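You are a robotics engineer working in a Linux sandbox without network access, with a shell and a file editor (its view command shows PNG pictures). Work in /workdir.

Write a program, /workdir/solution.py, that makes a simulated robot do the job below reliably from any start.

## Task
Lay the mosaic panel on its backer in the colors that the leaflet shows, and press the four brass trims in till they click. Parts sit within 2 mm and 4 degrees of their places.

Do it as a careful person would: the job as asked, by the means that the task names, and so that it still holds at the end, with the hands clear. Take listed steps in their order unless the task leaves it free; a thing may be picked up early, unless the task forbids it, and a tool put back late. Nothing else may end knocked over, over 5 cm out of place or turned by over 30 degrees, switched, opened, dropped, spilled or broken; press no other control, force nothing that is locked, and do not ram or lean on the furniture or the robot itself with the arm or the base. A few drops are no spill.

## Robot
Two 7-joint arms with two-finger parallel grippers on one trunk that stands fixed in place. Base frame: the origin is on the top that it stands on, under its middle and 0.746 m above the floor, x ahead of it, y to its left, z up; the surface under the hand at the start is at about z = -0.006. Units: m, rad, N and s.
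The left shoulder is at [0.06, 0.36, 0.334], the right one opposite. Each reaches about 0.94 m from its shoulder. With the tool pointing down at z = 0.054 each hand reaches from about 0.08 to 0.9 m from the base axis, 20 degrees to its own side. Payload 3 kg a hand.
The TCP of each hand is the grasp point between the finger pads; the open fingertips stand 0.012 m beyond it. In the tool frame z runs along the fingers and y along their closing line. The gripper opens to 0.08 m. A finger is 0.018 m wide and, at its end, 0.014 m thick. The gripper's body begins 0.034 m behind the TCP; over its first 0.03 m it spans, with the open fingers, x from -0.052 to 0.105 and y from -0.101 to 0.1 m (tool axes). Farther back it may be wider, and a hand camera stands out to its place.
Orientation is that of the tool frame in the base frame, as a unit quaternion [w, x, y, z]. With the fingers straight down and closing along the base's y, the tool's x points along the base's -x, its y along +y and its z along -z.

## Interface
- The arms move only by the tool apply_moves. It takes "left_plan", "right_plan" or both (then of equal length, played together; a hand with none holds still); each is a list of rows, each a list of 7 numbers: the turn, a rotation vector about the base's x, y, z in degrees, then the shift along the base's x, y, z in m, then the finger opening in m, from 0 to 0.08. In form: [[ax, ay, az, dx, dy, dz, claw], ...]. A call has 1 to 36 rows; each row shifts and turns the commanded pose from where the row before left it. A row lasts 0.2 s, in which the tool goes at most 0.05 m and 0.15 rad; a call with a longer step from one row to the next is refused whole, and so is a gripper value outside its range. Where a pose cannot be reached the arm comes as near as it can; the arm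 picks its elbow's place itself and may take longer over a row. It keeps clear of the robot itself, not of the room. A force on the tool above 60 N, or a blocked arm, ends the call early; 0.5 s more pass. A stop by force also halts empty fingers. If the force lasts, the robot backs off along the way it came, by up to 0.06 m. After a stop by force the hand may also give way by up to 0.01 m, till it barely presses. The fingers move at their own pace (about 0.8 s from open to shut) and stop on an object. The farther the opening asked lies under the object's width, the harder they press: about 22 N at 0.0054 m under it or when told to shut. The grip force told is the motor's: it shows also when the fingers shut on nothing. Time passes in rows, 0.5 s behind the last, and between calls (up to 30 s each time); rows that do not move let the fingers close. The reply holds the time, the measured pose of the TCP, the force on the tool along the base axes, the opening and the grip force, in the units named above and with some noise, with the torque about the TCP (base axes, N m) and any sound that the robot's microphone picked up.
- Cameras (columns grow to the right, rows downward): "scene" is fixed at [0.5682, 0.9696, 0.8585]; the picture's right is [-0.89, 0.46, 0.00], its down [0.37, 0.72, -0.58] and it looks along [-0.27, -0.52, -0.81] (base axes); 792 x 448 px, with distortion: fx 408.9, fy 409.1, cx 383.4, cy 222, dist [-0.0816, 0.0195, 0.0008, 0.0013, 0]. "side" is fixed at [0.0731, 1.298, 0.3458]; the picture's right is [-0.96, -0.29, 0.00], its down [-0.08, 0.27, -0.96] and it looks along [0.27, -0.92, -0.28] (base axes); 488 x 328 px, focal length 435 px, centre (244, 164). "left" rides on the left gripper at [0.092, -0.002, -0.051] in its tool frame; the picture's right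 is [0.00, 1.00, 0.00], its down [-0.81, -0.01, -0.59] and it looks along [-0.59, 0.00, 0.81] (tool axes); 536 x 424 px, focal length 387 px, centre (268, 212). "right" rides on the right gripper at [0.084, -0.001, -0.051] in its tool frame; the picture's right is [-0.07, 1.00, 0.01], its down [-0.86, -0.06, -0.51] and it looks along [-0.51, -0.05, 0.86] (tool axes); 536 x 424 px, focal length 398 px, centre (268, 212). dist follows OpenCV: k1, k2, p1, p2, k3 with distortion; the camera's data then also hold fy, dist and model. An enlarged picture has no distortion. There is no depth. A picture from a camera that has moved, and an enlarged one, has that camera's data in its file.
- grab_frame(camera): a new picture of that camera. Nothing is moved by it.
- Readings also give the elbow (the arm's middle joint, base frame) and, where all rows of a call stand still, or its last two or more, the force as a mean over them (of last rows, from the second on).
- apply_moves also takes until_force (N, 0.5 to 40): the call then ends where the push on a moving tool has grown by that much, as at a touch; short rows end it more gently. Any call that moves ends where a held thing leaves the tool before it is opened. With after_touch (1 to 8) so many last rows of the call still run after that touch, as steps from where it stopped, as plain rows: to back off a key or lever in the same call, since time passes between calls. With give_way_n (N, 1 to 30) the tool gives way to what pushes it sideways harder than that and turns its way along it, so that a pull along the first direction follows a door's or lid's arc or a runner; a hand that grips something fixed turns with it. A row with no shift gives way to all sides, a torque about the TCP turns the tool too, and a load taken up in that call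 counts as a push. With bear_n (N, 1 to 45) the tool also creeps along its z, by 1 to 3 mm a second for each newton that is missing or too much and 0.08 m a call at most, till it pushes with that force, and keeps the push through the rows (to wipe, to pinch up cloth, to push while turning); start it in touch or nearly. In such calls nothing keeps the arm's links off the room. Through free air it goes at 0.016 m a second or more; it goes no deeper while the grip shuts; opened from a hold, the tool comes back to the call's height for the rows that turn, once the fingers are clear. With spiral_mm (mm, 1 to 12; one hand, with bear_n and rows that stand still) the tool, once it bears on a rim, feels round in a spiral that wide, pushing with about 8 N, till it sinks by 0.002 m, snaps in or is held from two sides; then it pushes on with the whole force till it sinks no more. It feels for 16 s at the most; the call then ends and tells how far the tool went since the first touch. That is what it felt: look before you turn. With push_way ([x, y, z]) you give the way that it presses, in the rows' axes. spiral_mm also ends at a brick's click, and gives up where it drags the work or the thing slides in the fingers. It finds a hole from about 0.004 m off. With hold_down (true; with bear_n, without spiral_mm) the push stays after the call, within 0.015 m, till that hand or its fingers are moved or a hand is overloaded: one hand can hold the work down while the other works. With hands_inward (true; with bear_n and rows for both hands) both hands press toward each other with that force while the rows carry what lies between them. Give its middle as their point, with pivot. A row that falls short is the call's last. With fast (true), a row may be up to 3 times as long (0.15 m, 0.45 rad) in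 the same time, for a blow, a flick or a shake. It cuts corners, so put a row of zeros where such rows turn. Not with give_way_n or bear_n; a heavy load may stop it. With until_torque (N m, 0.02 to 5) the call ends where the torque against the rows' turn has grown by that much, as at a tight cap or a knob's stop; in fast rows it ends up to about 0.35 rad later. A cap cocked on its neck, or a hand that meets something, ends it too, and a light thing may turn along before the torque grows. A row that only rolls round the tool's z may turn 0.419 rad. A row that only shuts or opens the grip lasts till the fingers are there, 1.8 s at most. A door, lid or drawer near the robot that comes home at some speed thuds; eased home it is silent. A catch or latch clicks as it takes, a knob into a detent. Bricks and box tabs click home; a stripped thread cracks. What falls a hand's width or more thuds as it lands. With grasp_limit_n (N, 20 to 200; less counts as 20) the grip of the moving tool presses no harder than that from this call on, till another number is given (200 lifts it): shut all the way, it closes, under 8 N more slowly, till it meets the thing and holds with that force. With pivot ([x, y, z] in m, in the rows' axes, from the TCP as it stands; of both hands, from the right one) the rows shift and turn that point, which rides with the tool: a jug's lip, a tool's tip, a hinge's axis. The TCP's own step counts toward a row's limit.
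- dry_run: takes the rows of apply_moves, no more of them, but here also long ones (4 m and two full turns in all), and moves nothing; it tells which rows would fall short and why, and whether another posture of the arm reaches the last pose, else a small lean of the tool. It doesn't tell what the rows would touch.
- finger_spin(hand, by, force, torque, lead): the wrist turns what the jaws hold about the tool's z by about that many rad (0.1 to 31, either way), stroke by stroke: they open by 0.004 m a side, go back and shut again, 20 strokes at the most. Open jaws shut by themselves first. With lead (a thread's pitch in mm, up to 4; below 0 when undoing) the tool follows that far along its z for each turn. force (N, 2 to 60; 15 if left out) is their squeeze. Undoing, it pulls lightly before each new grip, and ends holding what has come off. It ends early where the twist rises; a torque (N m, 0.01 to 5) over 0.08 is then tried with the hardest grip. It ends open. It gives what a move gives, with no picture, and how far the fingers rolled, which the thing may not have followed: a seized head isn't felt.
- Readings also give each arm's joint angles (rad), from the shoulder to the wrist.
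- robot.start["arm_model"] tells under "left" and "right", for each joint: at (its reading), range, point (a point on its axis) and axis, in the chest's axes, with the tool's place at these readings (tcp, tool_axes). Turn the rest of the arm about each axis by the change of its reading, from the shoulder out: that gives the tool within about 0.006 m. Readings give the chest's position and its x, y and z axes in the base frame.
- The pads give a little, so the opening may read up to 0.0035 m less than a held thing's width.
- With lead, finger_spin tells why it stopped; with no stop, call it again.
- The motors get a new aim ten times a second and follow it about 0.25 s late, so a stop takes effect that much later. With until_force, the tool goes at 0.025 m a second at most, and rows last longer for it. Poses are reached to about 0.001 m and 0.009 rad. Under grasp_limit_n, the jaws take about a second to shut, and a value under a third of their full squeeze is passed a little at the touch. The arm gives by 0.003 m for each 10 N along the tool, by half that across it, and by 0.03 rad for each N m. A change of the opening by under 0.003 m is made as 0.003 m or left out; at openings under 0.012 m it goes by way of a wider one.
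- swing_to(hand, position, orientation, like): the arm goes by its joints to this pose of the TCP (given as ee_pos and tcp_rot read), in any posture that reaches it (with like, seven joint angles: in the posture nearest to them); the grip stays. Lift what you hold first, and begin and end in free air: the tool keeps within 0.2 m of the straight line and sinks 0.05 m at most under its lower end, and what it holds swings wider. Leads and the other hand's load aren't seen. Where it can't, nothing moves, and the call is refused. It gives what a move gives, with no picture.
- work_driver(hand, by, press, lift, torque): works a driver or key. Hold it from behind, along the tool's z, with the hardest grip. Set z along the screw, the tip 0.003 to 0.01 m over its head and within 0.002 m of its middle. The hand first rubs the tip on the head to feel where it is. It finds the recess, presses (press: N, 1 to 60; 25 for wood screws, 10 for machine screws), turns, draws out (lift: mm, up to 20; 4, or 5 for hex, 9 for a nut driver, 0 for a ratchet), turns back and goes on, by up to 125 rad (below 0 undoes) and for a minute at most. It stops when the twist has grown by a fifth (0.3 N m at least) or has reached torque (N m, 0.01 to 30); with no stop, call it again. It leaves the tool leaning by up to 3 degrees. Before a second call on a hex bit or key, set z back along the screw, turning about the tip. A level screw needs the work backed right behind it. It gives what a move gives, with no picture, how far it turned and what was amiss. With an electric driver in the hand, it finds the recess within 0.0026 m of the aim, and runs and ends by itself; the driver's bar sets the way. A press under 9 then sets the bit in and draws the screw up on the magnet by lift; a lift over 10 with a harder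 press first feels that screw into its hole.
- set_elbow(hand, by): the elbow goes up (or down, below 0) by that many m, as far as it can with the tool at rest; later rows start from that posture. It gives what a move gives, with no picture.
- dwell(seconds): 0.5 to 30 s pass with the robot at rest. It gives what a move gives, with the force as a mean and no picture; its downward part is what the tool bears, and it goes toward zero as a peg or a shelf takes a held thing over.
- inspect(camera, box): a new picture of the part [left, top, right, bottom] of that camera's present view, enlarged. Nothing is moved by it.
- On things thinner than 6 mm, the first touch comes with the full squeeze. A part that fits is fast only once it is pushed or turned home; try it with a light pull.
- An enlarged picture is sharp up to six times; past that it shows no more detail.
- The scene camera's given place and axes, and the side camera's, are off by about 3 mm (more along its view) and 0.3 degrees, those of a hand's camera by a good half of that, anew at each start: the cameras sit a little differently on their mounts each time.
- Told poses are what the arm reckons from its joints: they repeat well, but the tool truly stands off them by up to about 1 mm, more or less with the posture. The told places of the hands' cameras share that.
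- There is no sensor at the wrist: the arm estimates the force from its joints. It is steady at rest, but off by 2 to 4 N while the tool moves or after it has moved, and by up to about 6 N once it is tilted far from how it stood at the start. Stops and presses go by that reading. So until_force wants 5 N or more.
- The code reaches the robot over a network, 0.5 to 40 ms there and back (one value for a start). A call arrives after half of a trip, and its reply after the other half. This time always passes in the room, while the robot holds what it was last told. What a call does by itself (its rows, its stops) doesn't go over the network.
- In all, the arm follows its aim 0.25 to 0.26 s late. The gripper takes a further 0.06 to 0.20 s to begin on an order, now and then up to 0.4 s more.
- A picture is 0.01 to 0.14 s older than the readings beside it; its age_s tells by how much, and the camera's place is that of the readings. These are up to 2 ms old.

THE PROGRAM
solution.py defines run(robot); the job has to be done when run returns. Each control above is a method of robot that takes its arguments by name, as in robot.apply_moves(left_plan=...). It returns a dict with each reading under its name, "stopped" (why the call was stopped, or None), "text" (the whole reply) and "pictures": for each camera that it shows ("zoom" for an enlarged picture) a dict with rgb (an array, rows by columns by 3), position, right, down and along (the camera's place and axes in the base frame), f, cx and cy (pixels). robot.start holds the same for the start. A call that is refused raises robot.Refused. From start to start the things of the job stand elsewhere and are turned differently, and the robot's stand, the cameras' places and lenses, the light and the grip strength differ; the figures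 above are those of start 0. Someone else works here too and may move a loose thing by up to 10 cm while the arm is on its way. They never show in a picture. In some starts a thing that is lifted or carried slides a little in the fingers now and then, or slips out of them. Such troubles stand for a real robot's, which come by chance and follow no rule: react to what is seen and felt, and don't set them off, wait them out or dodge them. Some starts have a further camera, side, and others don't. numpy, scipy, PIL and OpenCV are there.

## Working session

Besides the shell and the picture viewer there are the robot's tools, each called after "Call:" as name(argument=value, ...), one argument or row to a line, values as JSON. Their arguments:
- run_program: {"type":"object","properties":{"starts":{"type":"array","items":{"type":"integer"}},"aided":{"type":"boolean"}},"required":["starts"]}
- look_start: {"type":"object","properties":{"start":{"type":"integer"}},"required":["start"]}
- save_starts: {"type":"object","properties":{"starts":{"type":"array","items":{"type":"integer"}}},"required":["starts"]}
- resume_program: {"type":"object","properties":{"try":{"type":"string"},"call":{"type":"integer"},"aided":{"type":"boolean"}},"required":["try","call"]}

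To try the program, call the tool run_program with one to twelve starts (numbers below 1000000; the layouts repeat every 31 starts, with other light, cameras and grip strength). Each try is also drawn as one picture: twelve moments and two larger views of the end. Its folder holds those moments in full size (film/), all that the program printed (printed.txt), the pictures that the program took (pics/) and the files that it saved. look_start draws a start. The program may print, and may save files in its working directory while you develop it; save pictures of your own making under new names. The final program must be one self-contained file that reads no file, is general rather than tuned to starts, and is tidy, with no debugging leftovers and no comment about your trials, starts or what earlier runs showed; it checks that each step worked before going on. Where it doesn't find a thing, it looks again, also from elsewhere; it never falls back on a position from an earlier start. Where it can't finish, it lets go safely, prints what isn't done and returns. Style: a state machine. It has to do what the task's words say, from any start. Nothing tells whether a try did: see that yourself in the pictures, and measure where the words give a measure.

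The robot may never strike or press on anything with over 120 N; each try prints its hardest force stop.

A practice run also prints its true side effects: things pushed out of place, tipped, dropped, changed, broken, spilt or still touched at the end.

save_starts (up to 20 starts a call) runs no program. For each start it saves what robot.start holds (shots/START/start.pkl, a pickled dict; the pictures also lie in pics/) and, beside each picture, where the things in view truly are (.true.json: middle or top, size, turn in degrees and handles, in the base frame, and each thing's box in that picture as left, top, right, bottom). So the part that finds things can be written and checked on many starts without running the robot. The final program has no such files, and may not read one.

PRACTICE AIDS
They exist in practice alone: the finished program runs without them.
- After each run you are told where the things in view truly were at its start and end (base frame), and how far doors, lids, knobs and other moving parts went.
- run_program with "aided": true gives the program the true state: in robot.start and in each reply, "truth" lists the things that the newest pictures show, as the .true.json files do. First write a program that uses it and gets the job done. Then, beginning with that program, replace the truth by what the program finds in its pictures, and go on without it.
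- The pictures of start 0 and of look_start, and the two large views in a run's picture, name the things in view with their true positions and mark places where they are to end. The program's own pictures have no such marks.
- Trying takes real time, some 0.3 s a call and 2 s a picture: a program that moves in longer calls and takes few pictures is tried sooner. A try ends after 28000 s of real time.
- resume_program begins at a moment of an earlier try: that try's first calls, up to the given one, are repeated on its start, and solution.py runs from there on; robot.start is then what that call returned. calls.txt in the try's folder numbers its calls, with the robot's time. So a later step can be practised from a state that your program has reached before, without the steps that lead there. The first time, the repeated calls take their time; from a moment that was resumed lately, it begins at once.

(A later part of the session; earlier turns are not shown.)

View /workdir/m1.png

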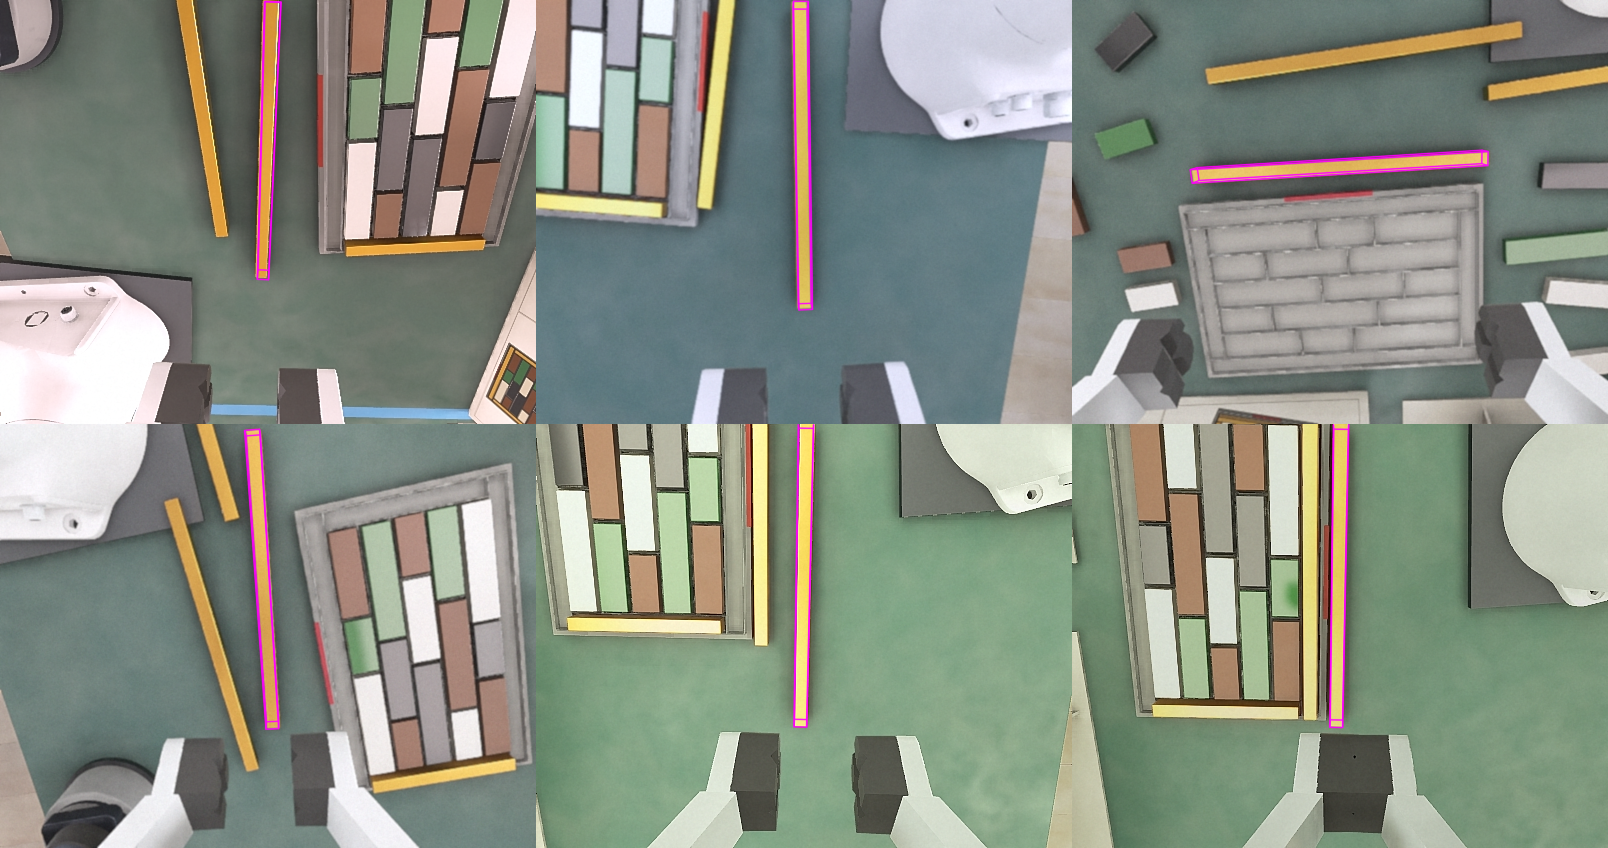

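```bash
cd /workdir && ls && wc -l src/*.py && cat dbg.py && cat build.sh && cat lg.sh
```

```text
am.py
build.sh
cal.pkl
dbg.py
dbg_side.py
dev.py
dims.py
dims2.py
dryq.pkl
ed.py
ex1.py
ex10.py
ex11.py
ex12.py
ex2.py
ex3.py
ex4.py
ex5.py
ex6.py
ex7.py
ex8.py
ex9.py
lay.pkl
lg.sh
lib0.py
log.txt
m1.png
m2.png
mklay.py
mock.py
mont.py
o1.txt
o2.txt
o30.txt
o42.pkl
o59.pkl
o60_0.pkl
o60_1.pkl
o65.pkl
ov.py
ov0.png
ov1.png
ov2.png
ov2.py
ov3.png
pics
places.pkl
probe17.py
runs
shots
showd.py
solution.py
src
start0
t1.py
t10.py
t11.py
t12.py
t13.py
t14.py
t15.py
t16.py
t17.py
t18.py
t19.py
t2.py
t20.py
t21.py
t22.py
t23.py
t24.py
t25.py
t26.py
t27.py
t28.py
t29.py
t3.py
t30.py
t31.py
t32.py
t33.py
t34.py
t35.py
t36.py
t37.py
t38.py
t39.py
t4.py
t40.py
t41.py
t42.py
t43.py
t44.py
t45.py
t46.py
t47.py
t48.py
t49.py
t5.py
t50.py
t51.py
t52.py
t53.py
t54.py
t55.py
t56.py
t57.py
t58.py
t59.py
t6.py
t60.py
t61.py
t62.py
t63.py
t64.py
t65.py
t7.py
t8.py
t9.py
tdraw.py
tplan.py
ways.pkl
   153 src/a_base.py
   118 src/b_kin.py
   329 src/c_motion.py
   126 src/d_kit.py
   378 src/e_vision.py
   207 src/f_find.py
   316 src/g_plan.py
   532 src/h_job.py
  2159 total


# ---- development hook ----
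import pickle, time as _time
np.set_printoptions(precision=4, suppress=True, linewidth=200)
_REC, _JOB, _SW, _SAY, _N, _TRUTH = [], [], [], [], [0], [None]
_STOP = 25
_DROP = 0.0
_LIMIT = 4000
def _t():
    return max(a.reply["time_s"] for a in _JOB[0].arms)
_F = open("log.txt", "w", buffering=1)
_print = print
def print(*a):
    _print(*a, file=_F)
    if not str(a[0])[0].isdigit() and not str(a[0]).startswith(" "): _SAY.append(("%.0f " % _t() + " ".join(map(str, a)))[:60])
def _log(*a):
    print("   ", *a)
def _wrap(owner, name, after):
    f = owner[name] if isinstance(owner, dict) else getattr(owner, name)
    def g(*a, **k):
        r = f(*a, **k); after(r, *a, **k); return r
    g.__name__ = name
    if isinstance(owner, dict): owner[name] = g
    else: setattr(owner, name, g)
def _pp(p): return (p.pos.copy(), p.rot.copy())
def _bx(b): return (*_pp(b.pose), b.size.copy())
def _snap(v, arm):
    j = _JOB[0]
    v.n = len(_REC)
    _REC.append(dict(state=_JOB[1], hand=arm.name, rgb=v.rgb.astype(np.uint8), told=_pp(v.told), pose=_pp(v.pose), f=v.focal, c=v.centre,
                     blockers=[_bx(b) for b in v.blockers], tool=_pp(arm.pose), load=arm.load and _bx(arm.load), t=_t(),
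                     backer=j.backer and (*_pp(j.backer.pose), j.backer.scale), filled=[s.filled for s in j.slots],
                     slot=j.move and j.move.slot and j.slots.index(j.move.slot), part=j.move and j.move.part and _bx(j.move.part.box),
                     mat_tint=j.mat_tint, truth=_TRUTH[0], asks=[]))
_wrap(Arm, "snap", _snap)
def _take(r, arm, reply):
    if reply.get("heard") or (r and "as much as was asked" not in str(r)): _log("heard", reply.get("heard"), "| stopped", str(r)[:70])
_tk = Arm.take
def _take2(arm, reply):
    _take(reply["stopped"], arm, reply); return _tk(arm, reply)
Arm.take = _take2
_wrap(Arm, "press", lambda r, arm, f: _log("press", f, "%.1f" % ((arm.tip - _JOB[0].backer.seat(_JOB[0].move.slot).top) / MM), arm.reply[arm.name + "_ft_force"]))
_wrap(Arm, "touch", lambda r, arm, low: _log("touch %.1f over table, %.1f over lowest" % ((r - arm.room.table) / MM, (r - low) / MM)))
def _fb(r, view, backer, *a):
    _log("#%d backer %.2f d" % (view.n, r[1]), ((r[0].pose.pos - backer.pose.pos) / MM).round(1), "%.2f deg" % np.degrees(wrap(r[0].pose.yaw - backer.pose.yaw)))
_wrap(globals(), "fit_backer", lambda *a: _JOB[1] in ("place", "find") or _fb(*a))
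_wrap(globals(), "locate_backer", _fb)
def _fx(r, view, box, *a):
    _log("#%d box %.2f d" % (view.n, r[1]), (box.pose.to_local(r[0].pose.pos) / MM).round(1), np.degrees(turn_vector(box.pose.rot.T @ r[0].pose.rot)).round(1))
_wrap(globals(), "fit_box", lambda r, views, *a: _JOB[1] in ("pick", "drag") and _fx(r, views[0], *a))
_wrap(globals(), "fit_held", _fx)
def _fs(r, views, greys, size, colour, middle, radius, seats, possible):
    j = _JOB[0]; solids = [j.backer.box.shifted(-RIB_HIGH * UP), *j.laid(), *(part.box for part in j.parts)]
    _REC[-1]["asks"].append(dict(views=[v.n for v in views], greys=greys, size=size, colour=colour, middle=middle, radius=radius, solids=[_bx(b) for b in solids]))
    b = r[0]
    _log("#%d stray" % views[-1].n, colour, "%.0f %.2f" % (size[0] / MM, r[1]), b and ((b.pose.pos - middle[2] * UP).round(3), "yaw %.0f tilt %.0f h %.0f" % (np.degrees(b.pose.yaw), np.degrees(b.pose.tilt), b.size[2] / MM)))
    for t in _TRUTH[0] or []:
        if colour in t["name"] and abs(max(t["size"]) - size[0]) < 0.008 and np.linalg.norm(t["centre"] - middle) < 0.15: _log("  true", (t["centre"] - middle[2] * UP).round(3), t["yaw"], t["tilt"])
_wrap(globals(), "find_stray", _fs)
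_wrap(Job, "check_grip", lambda r, j: _JOB[1] == "pick" and _log("width %.1f" % ((j.move.arm.width - grip_span(j.move.goal, j.move.grip)) / MM)))
def _lift(r, j, box):
    a = j.move.arm
    if "trim" in j.move.part.kind: _log("lifted along %.3f width %.1f" % (j.move.grip.pos[0], a.width / MM), "F", np.round(a.reply[a.name + "_ft_force"], 1), "T", np.round(a.reply[a.name + "_torque"], 2))
_wrap(Job, "lift", _lift)
def _state(name):
    f = getattr(Job, name)
    def g(j):
        _JOB[:] = [j, name]
        print("%6.1f %s" % (_t(), name)) if name not in ("choose", "search") else None
        t = _time.process_time()
        if name == "let_go":
            _N[0] += 1
            if _N[0] >= _STOP or _t() > _LIMIT: j.setbacks = 99
        try: r = f(j)
        except Setback:
            if name == "choose": _dump(j, "stuck.pkl")
            raise
        if name == "choose" and j.move:
            m = j.move; box = m.part.box if m.part else j.backer.box
            print("%6.1f CHOOSE" % _t(), m.arm.name, r.__name__, m.slot, m.part and m.part.kind, box.pose.pos[:2].round(3), (m.goal.pose.pos - box.pose.pos)[:2].round(3),
                  "lean %.0f cost %.1f cpu %.1f" % (np.degrees(m.grip.tilt), m.cost, _time.process_time() - t))
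        if name == "gauge":
            _log("backer", j.backer.pose.pos, "%.2f deg scale %.4f" % (np.degrees(j.backer.pose.yaw), j.backer.scale), [(a.mount.pos / MM).round(1) for a in j.arms])
        if name == "survey":
            _log("parts %d of %d, cpu %.1f" % (len(j.parts), len(j.open_slots()), _time.process_time() - t))
            if len(j.open_slots()) == 19 and not hasattr(j, "_lay"):
                j._lay = 1; _dump(j, "lay.pkl")
        return r
    g.__name__ = name
    setattr(Job, name, g)
def _dump(j, name):
    pickle.dump(dict(foot=(j.room.foot_y, j.room.foot_x), backer=(*j.backer.pose.pos, j.backer.pose.yaw, j.backer.scale), filled=[s.filled for s in j.slots], ends=j.room.ends, bench=j.bench.pose.pos,
                     parts=[(p.kind, p.colour, *p.box.pose.pos, p.box.pose.yaw) for p in j.parts]), open(name, "wb"))
for _n in "clear find scout gauge survey search regain choose pick fish put drag shove tip_over hand_over place seat latch inspect let_go finish".split():
    if hasattr(Job, _n): _state(_n)
class _Robot:
    def __init__(s, r): s._r = r; s.rng = np.random.default_rng(int(r.start["pictures"]["scene"]["rgb"].sum())); s.load = None; s.n = 0
    def __getattr__(s, n): return getattr(s._r, n)
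    def grab_frame(s, **k):
        r = s._r.grab_frame(**k); _TRUTH[0] = r.get("truth"); return r
    def swing_to(s, **k):
        j = _JOB[0]; arm = j.arms[HANDS.index(k["hand"])]; q0 = arm.joints
        drop = False
        if _DROP and arm.load and arm.load is not s.load and _JOB[1] in ("place", "put") and not j.move.part.stray and j.setbacks == 0 and np.linalg.norm((j.move.goal.pose.pos - k["position"])[:2]) < 0.03:
            s.load = arm.load
            if drop := s.rng.uniform() < _DROP:
                q = k["like"] + (q0 - k["like"]) * s.rng.uniform(0.1, 0.85) ** 2; p = arm.model.pose_at(q); x, y, z, w = Rotation.from_matrix(p.rot).as_quat().tolist()
                k.update(position=p.pos.tolist(), orientation=[w, x, y, z], like=q.tolist())
        e = dict(t=_t(), q0=q0, other=arm.other.joints, **k); _SW.append(e)
        try:
            r = s._r.swing_to(**k)
        except s._r.Refused as x:
            e["refused"] = str(x); _log("REFUSED", k["hand"], np.round(k["position"], 3), np.round(k["like"], 2), str(x)[:100]); raise
        e["q1"] = np.array(r[k["hand"] + "_joint angles"]); e["text"] = r["text"]
        if drop:
            s._r.apply_moves(**{k["hand"] + "_plan": [[0, 0, 0, 0, 0, 0, min(0.08, arm.width + 0.004)]]})
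            r = dict(s._r.apply_moves(**{k["hand"] + "_plan": [[0, 0, 0, 0, 0, 0, 0]]})); r["stopped"] = "injected drop"
        return r
def run(robot):
    try:
        Job(_Robot(robot)).run()
    finally:
        for e in _REC: e["rgb"] = cv2.imencode(".png", e["rgb"])[1]
        pickle.dump(_REC, open("rec.pkl", "wb")); pickle.dump(_SW, open("sw.pkl", "wb"))
        _print(len(_SAY), "; ".join(_SAY[-3:]))
#!/bin/bash
# usage: build.sh [drop rate] [stop]
cd /workdir; cat src/*.py dbg.py | sed "s/^_DROP = .*/_DROP = ${1:-0.0}/; s/^_STOP = .*/_STOP = ${2:-25}/" > solution.py; python -c "import solution"; python -m pyflakes solution.py 2>/dev/null | head
#!/bin/bash
# usage: lg.sh run [from] [to]  -- compact log
awk -v a=${2:-0} -v b=${3:-99999} '{ if ($1 ~ /^[0-9]+\.[0-9]$/) t=$1; if (t+0>=a && t+0<=b) print }' runs/$1/log.txt | grep -v "REFUSED\| regain$\| let_go$\| pick$\| place$\| seat$\| put$\| drag$\| fish$\| shove$" | sed 's/array(//; s/  */ /g' | cut -c1-130
```

```bash
cd /workdir && cat src/a_base.py src/b_kin.py src/c_motion.py src/d_kit.py
```

```text
"""Lays the mosaic panel as its leaflet shows it and presses the four brass trims home.

The file has five parts: geometry, arm kinematics, vision, planning, and the
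state machine (class Job) that does the work. Units are m, rad, N and s.
"""
import itertools
import math
from collections import Counter
from contextlib import suppress
from dataclasses import dataclass, replace
from functools import cache, cached_property

import cv2
import numpy as np
from scipy import ndimage
from scipy.optimize import linear_sum_assignment
from scipy.sparse.csgraph import dijkstra
from scipy.spatial.transform import Rotation

MM = 1e-3
UP = np.array([0.0, 0.0, 1.0])
HANDS = ("left", "right")


# --------------------------------------------------------------------------
# Geometry
# --------------------------------------------------------------------------

def turn(vector):
    """Rotation matrix of a rotation vector."""
    return cv2.Rodrigues(np.asarray(vector, float))[0]


def turn_z(angle):
    c, s = np.cos(angle), np.sin(angle)
    return np.array([[c, -s, 0.0], [s, c, 0.0], [0.0, 0.0, 1.0]])


def turn_vector(rot):
    return Rotation.from_matrix(rot).as_rotvec()


def wrap(angle, period=2 * np.pi):
    return (angle + period / 2) % period - period / 2


@dataclass(frozen=True, eq=False)
class Pose:
    pos: np.ndarray
    rot: np.ndarray

    def __mul__(self, other):
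        return Pose(self.pos + self.rot @ other.pos, self.rot @ other.rot)

    def inverse(self):
        return Pose(-self.rot.T @ self.pos, self.rot.T)

    def to_world(self, points):
        return np.asarray(points) @ self.rot.T + self.pos

    def to_local(self, points):
        return (np.asarray(points) - self.pos) @ self.rot

    def shifted(self, by):
        return Pose(self.pos + by, self.rot)

    def raised(self, by):
        return self.shifted(by * UP)

    def nudged(self, step):
        """Shifted by step[:3] and turned by step[3:6], both in its own axes."""
        return self * Pose(np.asarray(step[:3], float), turn(step[3:6]))

    @property
    def yaw(self):
        return float(np.arctan2(self.rot[1, 0], self.rot[0, 0]))

    @property
    def tilt(self):
        return float(np.arccos(min(1.0, abs(self.rot[2, 2]))))


def flat_pose(x, y, z, yaw):
    return Pose(np.array([x, y, z], float), turn_z(yaw))


def tool_pose(pos, yaw, lean=0.0):
    """Fingers down, the camera's side facing yaw; lean tips the wrist toward that side."""
    return Pose(np.asarray(pos, float), turn_z(yaw) @ turn([0, lean, 0]) @ np.diag([1.0, -1.0, -1.0]))


def grid(pose, half_x, half_y, step):
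    """Points that cover a rectangle in the pose's x-y plane; rows run along y, columns along x."""
    nx, ny = int(half_x / step), int(half_y / step)
    x, y = np.meshgrid(np.arange(-nx, nx + 1) * step, np.arange(-ny, ny + 1) * step)
    return pose.to_world(np.stack([x, y, 0 * x], -1))


CORNERS = np.array(list(itertools.product((-0.5, 0.5), repeat=3)))


@dataclass(frozen=True, eq=False)
class Box:
    """A cuboid about its middle: x is its length, y its width, z its height."""
    pose: Pose
    size: np.ndarray

    def corners(self):
        return self.pose.to_world(CORNERS * self.size)

    def grown(self, margin):
        return Box(self.pose, self.size + 2 * np.asarray(margin))

    def shifted(self, by):
        return Box(self.pose.shifted(by), self.size)

    def rolled(self, quarters):
        """The same cuboid with its axes turned by an odd number of quarter turns about its length."""
        return Box(self.pose.nudged([0, 0, 0, quarters * np.pi / 2, 0, 0]), self.size[[0, 2, 1]])

    def levelled(self):
        return Box(flat_pose(*self.pose.pos, self.pose.yaw), self.size)

    @cached_property
    def radius(self):
        return math.hypot(*self.size[:2]) / 2

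    @property
    def top(self):
        return float(self.corners()[:, 2].max())

    @property
    def bottom(self):
        return float(self.corners()[:, 2].min())

    def gap(self, other):
        """Clearance between two level boxes seen from above (below 0: they overlap)."""
        axes = np.hstack([self.pose.rot[:2, :2], other.pose.rot[:2, :2]])
        halves = np.concatenate([self.size[:2], other.size[:2]]) / 2
        return float((np.abs((other.pose.pos - self.pose.pos)[:2] @ axes) - halves @ np.abs(axes.T @ axes)).max())

    def contains(self, points):
        return np.all(np.abs(self.pose.to_local(points)) < self.size / 2, -1)

    def hides(self, eye, points):
        """Which of the points lie in or behind the box as seen from the eye."""
        start = self.pose.to_local(eye)
        way = self.pose.to_local(points) - start + 1e-12
        t1, t2 = (-self.size / 2 - start) / way, (self.size / 2 - start) / way
        enter, leave = np.minimum(t1, t2).max(-1), np.maximum(t1, t2).min(-1)
        return (enter < leave) & (enter < 1) & (leave > 0)


# --------------------------------------------------------------------------
# The arms
# --------------------------------------------------------------------------

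TIP = 0.012                       # the fingertips stand this far beyond the TCP
FINGER_WIDE, FINGER_THICK = 0.018, 0.014
FULL_OPEN = 0.08
FINGER_TIPS = CORNERS * [FINGER_WIDE, FULL_OPEN + 2 * FINGER_THICK, 2 * TIP]

# The hand as balls (x, y, z, radius) in the tool frame: body, camera, side box, wrist, fingertips.
HAND_BALLS = np.array(
    [[x, y, z, 0.006] for x in (-0.024, 0.024) for y in np.linspace(-0.097, 0.097, 7) for z in (-0.04, -0.1, -0.15)]
    + [[0.098, 0, -0.063, 0.024], [0.06, 0, -0.08, 0.015], [-0.038, 0, -0.06, 0.024]]
    + [[0, 0, z, 0.052] for z in (-0.15, -0.2, -0.245)] + [[0, y, TIP, 0] for y in (-0.028, 0.028)])


def finger_boxes(tool, opening):
    """The pads and the shanks of both fingers."""
    parts = (((FINGER_THICK / 2, 0.003), (FINGER_WIDE, FINGER_THICK, 0.018)),
             ((0.017, -0.02), (0.022, 0.022, 0.03)))
    return [Box(tool * Pose(np.array([0, side * (opening / 2 + y), z]), np.eye(3)), np.array(size))
            for (y, z), size in parts for side in (-1, 1)]


class ArmModel:
    """Kinematics and bulk of one arm; all methods work on batches of joint angles."""

    def __init__(self, model, chest):
        self.reference = np.array(model["at"])
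        self.low, self.high = np.array(model["range"]).T
        self.points = chest.to_world(model["point"])
        axes = np.array(model["axis"]) @ chest.rot.T
        self.axes = axes / np.linalg.norm(axes, axis=1, keepdims=True)
        tool_rot = Rotation.from_matrix(np.array(model["tool_axes"]).T).as_matrix()
        self.tool = chest * Pose(np.array(model["tcp"]), tool_rot)
        self.shoulder = self.points[0]
        self.sense = np.sign(self.axes[0, 2])
        self.cross = np.cross(np.eye(3), self.axes[:, None, :])

    def forward(self, q):
        """Joint points, joint axes, tool position and tool rotation."""
        q = np.atleast_2d(q) - self.reference
        rot, shift = np.tile(np.eye(3), (len(q), 1, 1)), np.zeros((len(q), 3))
        points, axes = [], []
        for j, k in enumerate(self.cross):
            points.append(rot @ self.points[j] + shift)
            axes.append(rot @ self.axes[j])
            angle = q[:, j, None, None]
            rot = rot @ (np.eye(3) + np.sin(angle) * k + (1 - np.cos(angle)) * (k @ k))
            shift = points[-1] - rot @ self.points[j]
        return np.stack(points, 1), np.stack(axes, 1), rot @ self.tool.pos + shift, rot @ self.tool.rot

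    def pose_at(self, q):
        _, _, pos, rot = self.forward(q)
        return Pose(pos[0], rot[0])

    def solve(self, pos, rot, q, rounds=25, margin=0.04):
        """Joint angles near q that put the tool at pos and rot, and whether they do."""
        q = np.array(np.atleast_2d(q), float)
        for _ in range(rounds):
            points, axes, at, facing = self.forward(q)
            error = np.c_[pos - at, 0.3 * turn_vector(rot @ facing.transpose(0, 2, 1))]
            reached = np.abs(error).max(1) < 2e-4
            if reached.all():
                break
            jac = np.concatenate([np.cross(axes, at[:, None] - points), 0.3 * axes], 2)
            for _ in range(2):
                gram = jac.transpose(0, 2, 1) @ jac + 1e-4 * np.eye(6)
                step = (jac @ np.linalg.solve(gram, error[..., None]))[..., 0]
                stuck = ((q <= self.low + margin) & (step < 0)) | ((q >= self.high - margin) & (step > 0))
                jac[stuck] = 0
            step *= 0.4 / np.maximum(0.4, np.abs(step).max(1, keepdims=True))
            q = np.clip(q + step, self.low + margin, self.high - margin)
        return q, reached

    def postures(self, pose):
        """The postures that reach a pose: elbow up, elbow swung out, and forearm rolled over for close work."""
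        if np.linalg.norm((pose.pos - self.shoulder)[:2]) > 0.95:
            return np.zeros((0, 7))
        bearing = self.sense * np.arctan2(*(pose.pos - self.shoulder)[1::-1])
        middle = (self.low[6] + self.high[6]) / 2
        seeds = np.array([[bearing - 0.8 * s, 0.3 - 0.7 * abs(s), s, 2.2 + 0.4 * abs(s), 0.8 * s, 0.6, middle]
                          for s in (0, -0.6, 0.6, -1.3, 1.3)]
                         + [[bearing + 0.3 * np.sin(s), 0.3, 0.15 * s, 2.8, s, -0.1, middle]
                            for s in (-2.6, -2.0, -1.3, 1.3, 2.0, 2.6)])
        _, axes, _, rot = self.forward(seeds)
        seeds[:, 6] += wrap(pose.yaw - np.arctan2(rot[:, 1, 0], rot[:, 0, 0])) * np.sign(axes[:, 6, 2])
        q, reached = self.solve(pose.pos, pose.rot, seeds)
        return q[reached]

    def strain(self, q):
        """How awkward postures are: twisted, stretched out or near the ends of the joints."""
        q = np.atleast_2d(q)
        slack = np.minimum(q - self.low, self.high - q)
        return (q[:, 2] ** 2 + 0.25 * q[:, 4] ** 2 + (np.clip(1 - slack / 0.25, 0, 1) ** 2).sum(1)
                + 2 * np.clip(1.2 - q[:, 3], 0, None))

    def balls(self, q, load):
        """Centres and radii of balls that cover the arm, then the hand; fingertips and load have no radius."""
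        p, a, pos, rot = self.forward(q)
        forearm = p[:, 4] + a[:, 4] * np.sum((p[:, 3] - p[:, 4]) * a[:, 4], 1, keepdims=True) * 0.8
        links = ((p[:, 0] - 0.072 * a[:, 1], p[:, 0] + 0.072 * a[:, 1], 3, 0.064),
                 (p[:, 0], p[:, 2], 5, 0.064),
                 (p[:, 3] - 0.058 * a[:, 3], p[:, 3] + 0.058 * a[:, 3], 3, 0.06),
                 (forearm, p[:, 4], 6, 0.06),
                 (p[:, 4] - 0.075 * a[:, 5], p[:, 4] + 0.075 * a[:, 5], 2, 0.066))
        centres = [np.linspace(start, end, n, axis=1) for start, end, n, _ in links]
        hand = np.vstack([HAND_BALLS, np.pad(load.corners(), ((0, 0), (0, 1)))]) if load else HAND_BALLS
        radii = np.concatenate([[r] * n for _, _, n, r in links] + [hand[:, 3]])
        return np.concatenate(centres + [pos[:, None] + hand[:, :3] @ rot.transpose(0, 2, 1)], 1), radii

    def foot_balls(self):
        """Balls (x, y, z, radius) that cover the arm's fixed column and the space that the robot keeps round it."""
        foot = np.array([[0, 0, 0.02, 0.11], [-0.06, 0, 0.02, 0.128], [0, 0, 0.07, 0.108], [0, 0, 0.12, 0.104],
                         [0, 0, 0.17, 0.098], [0, 0, 0.22, 0.09], [0, 0, 0.28, 0.095]])
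        return foot + [*self.shoulder[:2], 0, 0]


# The camera mast between the arms, as balls (x, y, z, radius).
MAST_BALLS = np.array([[0, 0, 0.03, 0.056], [0.042, 0, 0.095, 0.04], [-0.07, 0, 0.1, 0.05]]
                      + [[-0.1 * z, 0, z, 0.022] for z in np.arange(0.13, 0.9, 0.05)])
STAND_TOP, STAND_SLOPE, STAND_RECESS = 0.31, 0.45, 0.032    # outline that covers a leaflet stand, front or back
NEIGHBOURS_TOP = 0.19                                       # covers the things of the jobs on either side
PASSING_HEIGHT = 0.038                                      # over the table: clears the finished panel
HOVER = 21 * MM                                             # the hand pauses this far over its work
PLAY = 3 * MM                                               # between an open finger and the part
GIVE = 0.33 * MM                                            # of the arm, for each newton
PARKED = np.array([-1.3, -0.2, 0.0, 2.0, 0.0, 1.34, -1.3])


class Setback(Exception):
    """A step did not work out; the state machine looks again and tries anew."""


class OutOfReach(Setback):
    """An arm cannot go where it was meant to."""


class ForceStop(Setback):
    """The robot has ended a move because of the force on the tool."""


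def shortest_way(nodes, passable):
    """The postures on the quickest way from the first node to the second, or None."""
    cost = np.abs(nodes[:, None] - nodes).max(2) + 0.6
    verdict = cache(lambda a, b: passable(nodes[a], nodes[b]))
    while True:
        distance, before = dijkstra(cost, indices=0, return_predecessors=True)
        if np.isinf(distance[1]):
            return None
        way = [1]
        while way[0] != 0:
            way.insert(0, int(before[way[0]]))
        blocked = next((leg for leg in itertools.pairwise(way) if not verdict(*leg)), None)
        if blocked is None:
            return nodes[way[1:]]
        cost[blocked] = np.inf


class Room:
    """What the arms must keep clear of: the table, the stands behind the work, other jobs, the robot."""

    def __init__(self):
        self.table = 0.0                          # its height
        self.foot_y, self.foot_x = np.array([-1.0, 1.0]), np.array([0.4, 0.4])
        self.ends = (0.0, 0.0)                    # of this job's place along the table; beyond them the arms stay high

    def along(self, points):
        """How far along the table points lie."""
        way = np.array([self.foot_x[-1] - self.foot_x[0], self.foot_y[-1] - self.foot_y[0], 0])
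        return points @ way / np.linalg.norm(way)

    def inside(self, points):
        """How far points lie from the nearer end of this job's place (below 0: beyond it)."""
        along = self.along(points)
        return np.minimum(along - self.ends[0], self.ends[1] - along)

    def foot(self, y):
        """How far ahead the stands begin."""
        return np.interp(y, self.foot_y, self.foot_x)

    def stand_gap(self, box):
        """How far before the stands a box lies."""
        x, y, _ = box.corners().T
        return float((self.foot(y) - x).min())

    def clearance(self, model, q, load, other, other_q):
        """Room to spare for each posture in q, with a load in the hand and the other arm in posture other_q."""
        centres, radii = model.balls(q, load)
        x, y, z = centres[..., 0], centres[..., 1], centres[..., 2] - self.table
        ahead = self.foot(y) + np.minimum(STAND_SLOPE * z, STAND_RECESS) - x
        spare = (np.minimum.reduce([np.maximum(ahead, z - STAND_TOP), np.where(radii > 0, z - 0.022, np.inf),
                                    np.maximum(self.inside(centres), z - NEIGHBOURS_TOP)]) - radii).min(1)
        other_centres, other_radii = other.balls(other_q, None)
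< truncated lines 348-396 >
... fingertips."""
        return float(self.pose.to_world(TIP * UP)[2])

    @property
    def passing_height(self):
        """How high the hand and its load are carried: a long load higher, as it may come to hang askew."""
        return self.room.table + PASSING_HEIGHT + (0.1 * self.load.size[0] if self.load else 0)

    def clearance(self, q, other_q=PARKED):
        return self.room.clearance(self.model, q, self.load, self.other.model, other_q)

    def postures(self, poses, margin=0.0):
        """The postures at the last of some nearby poses from which all are reached, and their strain."""
        q = self.model.postures(poses[0])
        strain = np.zeros(len(q))
        for pose in poses:
            if len(q):
                q, reached = self.model.solve(pose.pos, pose.rot, q)
                barred = (np.abs(q[:, None] - self.barred).max(2) < 0.12).any(1)
                free = reached & ~barred & (self.clearance(q) > margin)
                q, strain = q[free], np.maximum(strain, self.model.strain(q))[free]
        return q, strain

    def vantage(self, point, distance, yaw, lean):
        """The postures that turn the camera on a point, and their strain."""
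        tool = tool_pose(point, yaw, lean)
        return self.postures([tool.shifted(point - (tool * self.camera).to_world([0, -0.12 * distance, distance]))])

    def snap(self):
        self.play(self.rows())
        picture = self.robot.grab_frame(camera=self.name)["pictures"][self.name]
        return View(picture, self.mount, [box.grown(3 * MM) for box in finger_boxes(self.pose, self.width)])

    def take(self, reply):
        self.reply = reply
        if any(word in str(reply.get("heard")) for word in ("click", "snap")):
            self.clicks, self.load = self.clicks + 1, None          # what has clicked must not be lifted again
        if "passed its limit" in str(reply["stopped"]):
            raise ForceStop("the hand was stopped by force")
        return reply["stopped"]

    # Straight moves

    def play(self, rows, **options):
        rows = [[float(v) for v in row] for row in rows]
        for first in range(0, len(rows), 36):
            if self.take(self.robot.apply_moves(**{self.name + "_plan": rows[first:first + 36]}, **options)):
                break
        return self.reply["stopped"]

    def rows(self, shift=(0, 0, 0), speed=0.15):
        count = max(1, int(np.ceil(np.linalg.norm(shift) / (0.2 * speed))))
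        return [[0, 0, 0, *np.divide(shift, count), self.opening]] * count

    def rise(self, by):
        self.play(self.rows(by * UP))

    def advance(self, by):
        """Move along the fingers."""
        self.play(self.rows(by * self.pose.rot[:, 2], speed=0.05))

    def roll(self, vector, point):
        """Turn the hand slowly by a rotation vector about a point."""
        self.play([[*np.degrees(vector) / 12, 0, 0, 0, self.opening]] * 12, pivot=(point - self.pose.pos).tolist())

    def rise_to(self, tip):
        """Bring the fingertips to a height; after a touch the arm is sprung, so it may take a second step."""
        for _ in range(3):
            if abs(tip - self.tip) > 0.55 * MM:
                self.rise(tip - self.tip)

    def sink(self, lowest, speed=0.01):
        """Feel down with the fingertips to a height; tells whether the hand met something on the way."""
        return bool(self.play(self.rows((lowest - self.tip) * UP, speed), until_force=6))

    def touch(self, lowest):
        """Feel down till the hand meets something; gives the height of the fingertips there."""
        try:
            met = self.sink(lowest)
        except ForceStop:
            self.rise(4 * MM)
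            met = self.sink(lowest, speed=0.005)
        if not met:
            raise Setback("the fingers felt nothing under them")
        return self.tip

    def press(self, force):
        """From a touch on, press down with about that force."""
        felt = np.linalg.norm(self.reply[self.name + "_ft_force"])
        self.play(self.rows((felt - force) * GIVE * UP, speed=0.01))

    def set_fingers(self, opening):
        if opening != self.opening:
            self.opening = float(min(opening, FULL_OPEN))
            self.play(self.rows())

    # Moves by the joints

    def passable(self, start, goal):
        """Whether the direct swing between two postures is free and passes over all that lies on the table."""
        q = np.linspace(start, goal, 3 + int(np.abs(goal - start).max() / 0.05))
        _, _, pos, rot = self.model.forward(q)
        low_points = np.vstack([FINGER_TIPS, self.load.corners()]) if self.load else FINGER_TIPS
        lowest = pos[:, 2] + (rot[:, 2] @ low_points.T).min(1)
        from_ends = np.linalg.norm(pos[:, None] - pos[[0, -1]], axis=2) + 0.05 * np.linalg.norm(
            rot[:, None, :, 0] - rot[[0, -1], :, 0], axis=2)
        floor = np.minimum(self.passing_height, (lowest[[0, -1]] - 3 * MM + 0.3 * from_ends).min(1))
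        if np.any(lowest < floor) or rot[:, 2, 2].max() > -0.6:
            return False
        spare = self.clearance(q, self.other.joints)
        return bool(np.all(spare > min(0, spare[0] - MM, spare[-1] - MM) + np.minimum(0.06 * from_ends.min(1), 0.012)))

    def steps_from(self, q, toward, chance):
        """Random postures not far from those in q, with the hand about upright; an empty hand tends upward."""
        along, twist, follow, stray = chance.uniform(0, 1, (4, len(q), 1))
        seeds = q + 0.6 * along * (toward - q) + twist * chance.normal(0, 0.4, q.shape)
        pos, (_, _, ahead, rot) = self.model.forward(q)[2], self.model.forward(seeds)
        pos += follow * (ahead - pos) + 0.12 * stray * chance.normal(0 if self.load else UP, 1, pos.shape)
        pos[:, 2] = np.maximum(pos[:, 2], self.passing_height + 0.035)
        upright = np.array([tool_pose(UP, Pose(UP, facing).yaw).rot for facing in rot])
        return self.model.solve(pos, upright, seeds, rounds=6, margin=0.06)[0]

    def detours(self, goal):
        """Sets of postures by way of which goal is reached: random trees grow from both ends till they meet."""
        trees, chance = [[[self.joints]], [[goal]]], np.random.default_rng(len(self.barred))
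        for _ in range(120):
            trees.sort(key=len)
            ends, far_ends = (np.array([branch[-1] for branch in tree]) for tree in trees)
            roots = chance.integers(len(ends), size=20)
            steps = self.steps_from(ends[roots], chance.choice(far_ends, 20), chance)
            for root, q, spare in zip(roots, steps, self.clearance(steps, self.other.joints)):
                if spare > 0.01 and self.passable(ends[root], q):
                    trees[0].append(trees[0][root] + [q])
                    far = np.linalg.norm(far_ends - q, axis=1).argmin()
                    if self.passable(q, far_ends[far]):
                        yield trees[0][-1][1:] + trees[1][far][1:]

    def way_to(self, goal):
        """Postures that lead to goal by free swings, or None."""
        if self.passable(self.joints, goal):
            return [goal]
        stops = [q for detour in itertools.islice(self.detours(goal), 6) for q in detour]
        return shortest_way(np.array([self.joints, goal, *stops]), self.passable)

    def swing(self, goal, splits=3):
        """Swing straight in the joints, in legs short enough for swing_to. Tells whether the arm got there."""
        start, pose = self.joints, self.model.pose_at(goal)
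        pos = self.model.forward(np.linspace(start, goal, 9))[2]
        if np.linalg.norm(pos - np.linspace(pos[0], pos[-1], 9), axis=1).max() < 0.12:
            x, y, z, w = Rotation.from_matrix(pose.rot).as_quat().tolist()
            with suppress(self.robot.Refused):
                if self.take(self.robot.swing_to(hand=self.name, position=pose.pos.tolist(),
                                                 orientation=[w, x, y, z], like=goal.tolist())):
                    raise Setback(self.reply["stopped"])
                return True
        return splits > 0 and self.swing((start + goal) / 2, splits - 1) and self.swing(goal, splits - 1)

    def travel(self, goal):
        way = self.way_to(goal)
        if way is None or not all(map(self.swing, way)):
            self.barred = np.vstack([self.barred, goal])
            raise OutOfReach("there is no free way for the arm")

    def park(self):
        if np.abs(self.joints - PARKED).max() > 0.2:
            self.travel(PARKED)

    def go(self, goal):
        """Travel with the other arm out of the way."""
        self.other.park()
        self.travel(goal)

    def posture(self, pose, like):
        """A free posture at a pose that is like the given one."""
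        for seeds in (like, like + np.random.default_rng(0).normal(0, 0.25, (24, 7))):
            q, reached = self.model.solve(pose.pos, pose.rot, seeds, margin=0.01)
            q = q[reached & (self.clearance(q) > -3 * MM)]
            if len(q):
                return q[np.abs(q - like).max(1).argmin()]
        raise OutOfReach("the hand has no room there")

    def aim(self, pose, like):
        self.go(self.posture(pose, like))

    def bring(self, goal, like):
        """Bring the load to hover over a goal, if possible from straight above."""
        tool = goal.pose * self.load.pose.inverse()
        with suppress(OutOfReach):
            self.aim(tool.raised(self.passing_height + 6 * MM - goal.bottom), like)
        self.aim(tool.raised(HOVER), like)

    def set_down(self, goal, like):
        """Bring the load down on the table; one that has turned in the fingers is pressed level there."""
        self.bring(goal, like)
        expected = self.tip - HOVER
        if self.holds and self.touch(expected - 8 * MM) > expected + 6 * MM:
            self.play(self.rows() * 10, bear_n=14)
        if not self.holds or self.tip > expected + 12 * MM:
            raise Setback("the part did not come down on the table")

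    def release(self):
        self.load = None
        self.set_fingers(self.width + 2 * PLAY + MM)


# --------------------------------------------------------------------------
# The kit. These are its proportions; its scale is measured on the backer.
# The backer's frame lies under its middle: x runs along the rows, y away from the red mark.
# --------------------------------------------------------------------------

SIZES = {"short tile": (48, 23, 10), "medium tile": (73, 23, 10), "long tile": (98, 23, 10),
         "short trim": (131, 12, 16), "long trim": (259, 12, 16)}
SIZES = {kind: np.array(size) * MM for kind, size in SIZES.items()}
TILES = [kind for kind in SIZES if kind.endswith("tile")]
PLATE = np.array([275, 179, 12]) * MM
FIELD = np.array([231, 135]) * MM                 # the area of the tiles' pockets
ROWS, ROW_PITCH, CHANNEL, JOINT = 5, 27 * MM, 16 * MM, 4 * MM
RIB_THICK, RIB_CREST, RIB_WALL, RIB_HIGH = 3 * MM, 0.4 * MM, 1.6 * MM, 4 * MM
BEVEL, MARK = 0.5 * MM, 84 * MM

# Red, green and blue of the parts as shares of the backer's grey, and of the leaflet's inks as shares of its paper.
TINTS = {"white": (1.5, 1.5, 1.5), "black": (0.6, 0.6, 0.62), "brown": (0.97, 0.76, 0.65),
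         "green": (0.7, 0.95, 0.73), "brass": (1.35, 1.1, 0.48)}
INKS = {"white": (0.92, 0.91, 0.86), "black": (0.22, 0.22, 0.23), "brown": (0.46, 0.28, 0.2),
        "green": (0.23, 0.43, 0.23)}


@dataclass(eq=False)
class Slot:
    """A place on the backer and what belongs in it."""
    kind: str
    colour: str
    x: float
    y: float
    yaw: float
    step: int
    filled: bool = False

    def __str__(self):
        return f"{self.colour} {self.kind} of step {self.step}"

    @property
    def box(self):
        """Its part as it is to lie, in the backer's frame."""
        return Box(flat_pose(self.x, self.y, PLATE[2] + SIZES[self.kind][2] / 2, self.yaw), SIZES[self.kind])


@dataclass(eq=False)
class Part:
    """A loose tile or trim."""
    kind: str
    box: Box
    colour: str = ""
    stray: bool = False           # it lies on its side, or on something other than the table
    upside_down: bool = False
    tint: np.ndarray | None = None
    score: float = 0.0            # how clearly it was seen

    @property
    def on_side(self):
        return self.box.size.argmin() != SIZES[self.kind].argmin()

    def fits(self, slot):
        return (self.kind, self.colour) == (slot.kind, slot.colour)


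@dataclass(frozen=True, eq=False)
class Backer:
    pose: Pose
    scale: float

    @property
    def box(self):
        size = (PLATE + RIB_HIGH * UP) * self.scale
        return Box(self.pose * flat_pose(0, 0, size[2] / 2, 0), size)

    def to_world(self, points):
        return self.pose.to_world(np.multiply(points, self.scale))

    def changed(self, by):
        """Shifted by by[:3] in its own axes, turned by by[3] and grown by the share by[4]."""
        return Backer(self.pose * flat_pose(*by[:4]), self.scale * (1 + by[4]))

    def face(self):
        """Points that cover the top of the plate."""
        return self.to_world(grid(flat_pose(0, 0, PLATE[2], 0), *PLATE[:2] / 2 - MM, 4 * MM))

    def ring(self, outside):
        """Points round the plate, that far outside it."""
        corners = (PLATE / 2 + outside) * [[1, 1, 0], [-1, 1, 0], [-1, -1, 0], [1, -1, 0]]
        return self.to_world(np.linspace(corners, np.roll(corners, 1, 0), 30) + PLATE[2] * UP)

    def seat(self, slot):
        """The slot's part as it is to lie."""
        box = slot.box
        return Box(self.pose * Pose(box.pose.pos * self.scale, box.pose.rot), box.size * self.scale)

    def laid(self, slots):
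        return [self.seat(slot) for slot in slots if slot.filled]


def make_slots(rows):
    """The leaflet's steps: the rows from the far one to the red mark, the short trims, the long trims."""
    slots = []
    for number, row in enumerate(rows):
        x = -FIELD[0] / 2
        for kind, colour in row:
            pitch = SIZES[kind][0] + JOINT
            slots.append(Slot(kind, colour, x + pitch / 2, (ROWS // 2 - number) * ROW_PITCH, 0.0, number + 2))
            x += pitch
    x, y = (FIELD + CHANNEL) / 2
    slots += [Slot("short trim", "brass", side * x, 0.0, np.pi / 2, ROWS + 2) for side in (-1, 1)]
    slots += [Slot("long trim", "brass", 0.0, side * y, 0.0, ROWS + 3) for side in (-1, 1)]
    return slots


def rib_lines(slots):
    """The middle lines of the ribs, as pairs of (x, y) in the backer's frame."""
    x, y = FIELD / 2
    out_x, out_y = FIELD / 2 + CHANNEL
    lines = [((-x, at), (x, at)) for at in np.linspace(-y, y, ROWS + 1)]
    for side in (-1, 1):
        lines += [((-out_x, side * out_y), (out_x, side * out_y)),
                  ((side * x, -y), (side * x, y)), ((side * out_x, -y), (side * out_x, y))]
    for slot in slots:
        end = slot.x + (SIZES[slot.kind][0] + JOINT) / 2
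        if slot.kind in TILES and end < x - JOINT:
            lines.append(((end, slot.y - ROW_PITCH / 2), (end, slot.y + ROW_PITCH / 2)))
    return np.array(lines)
```

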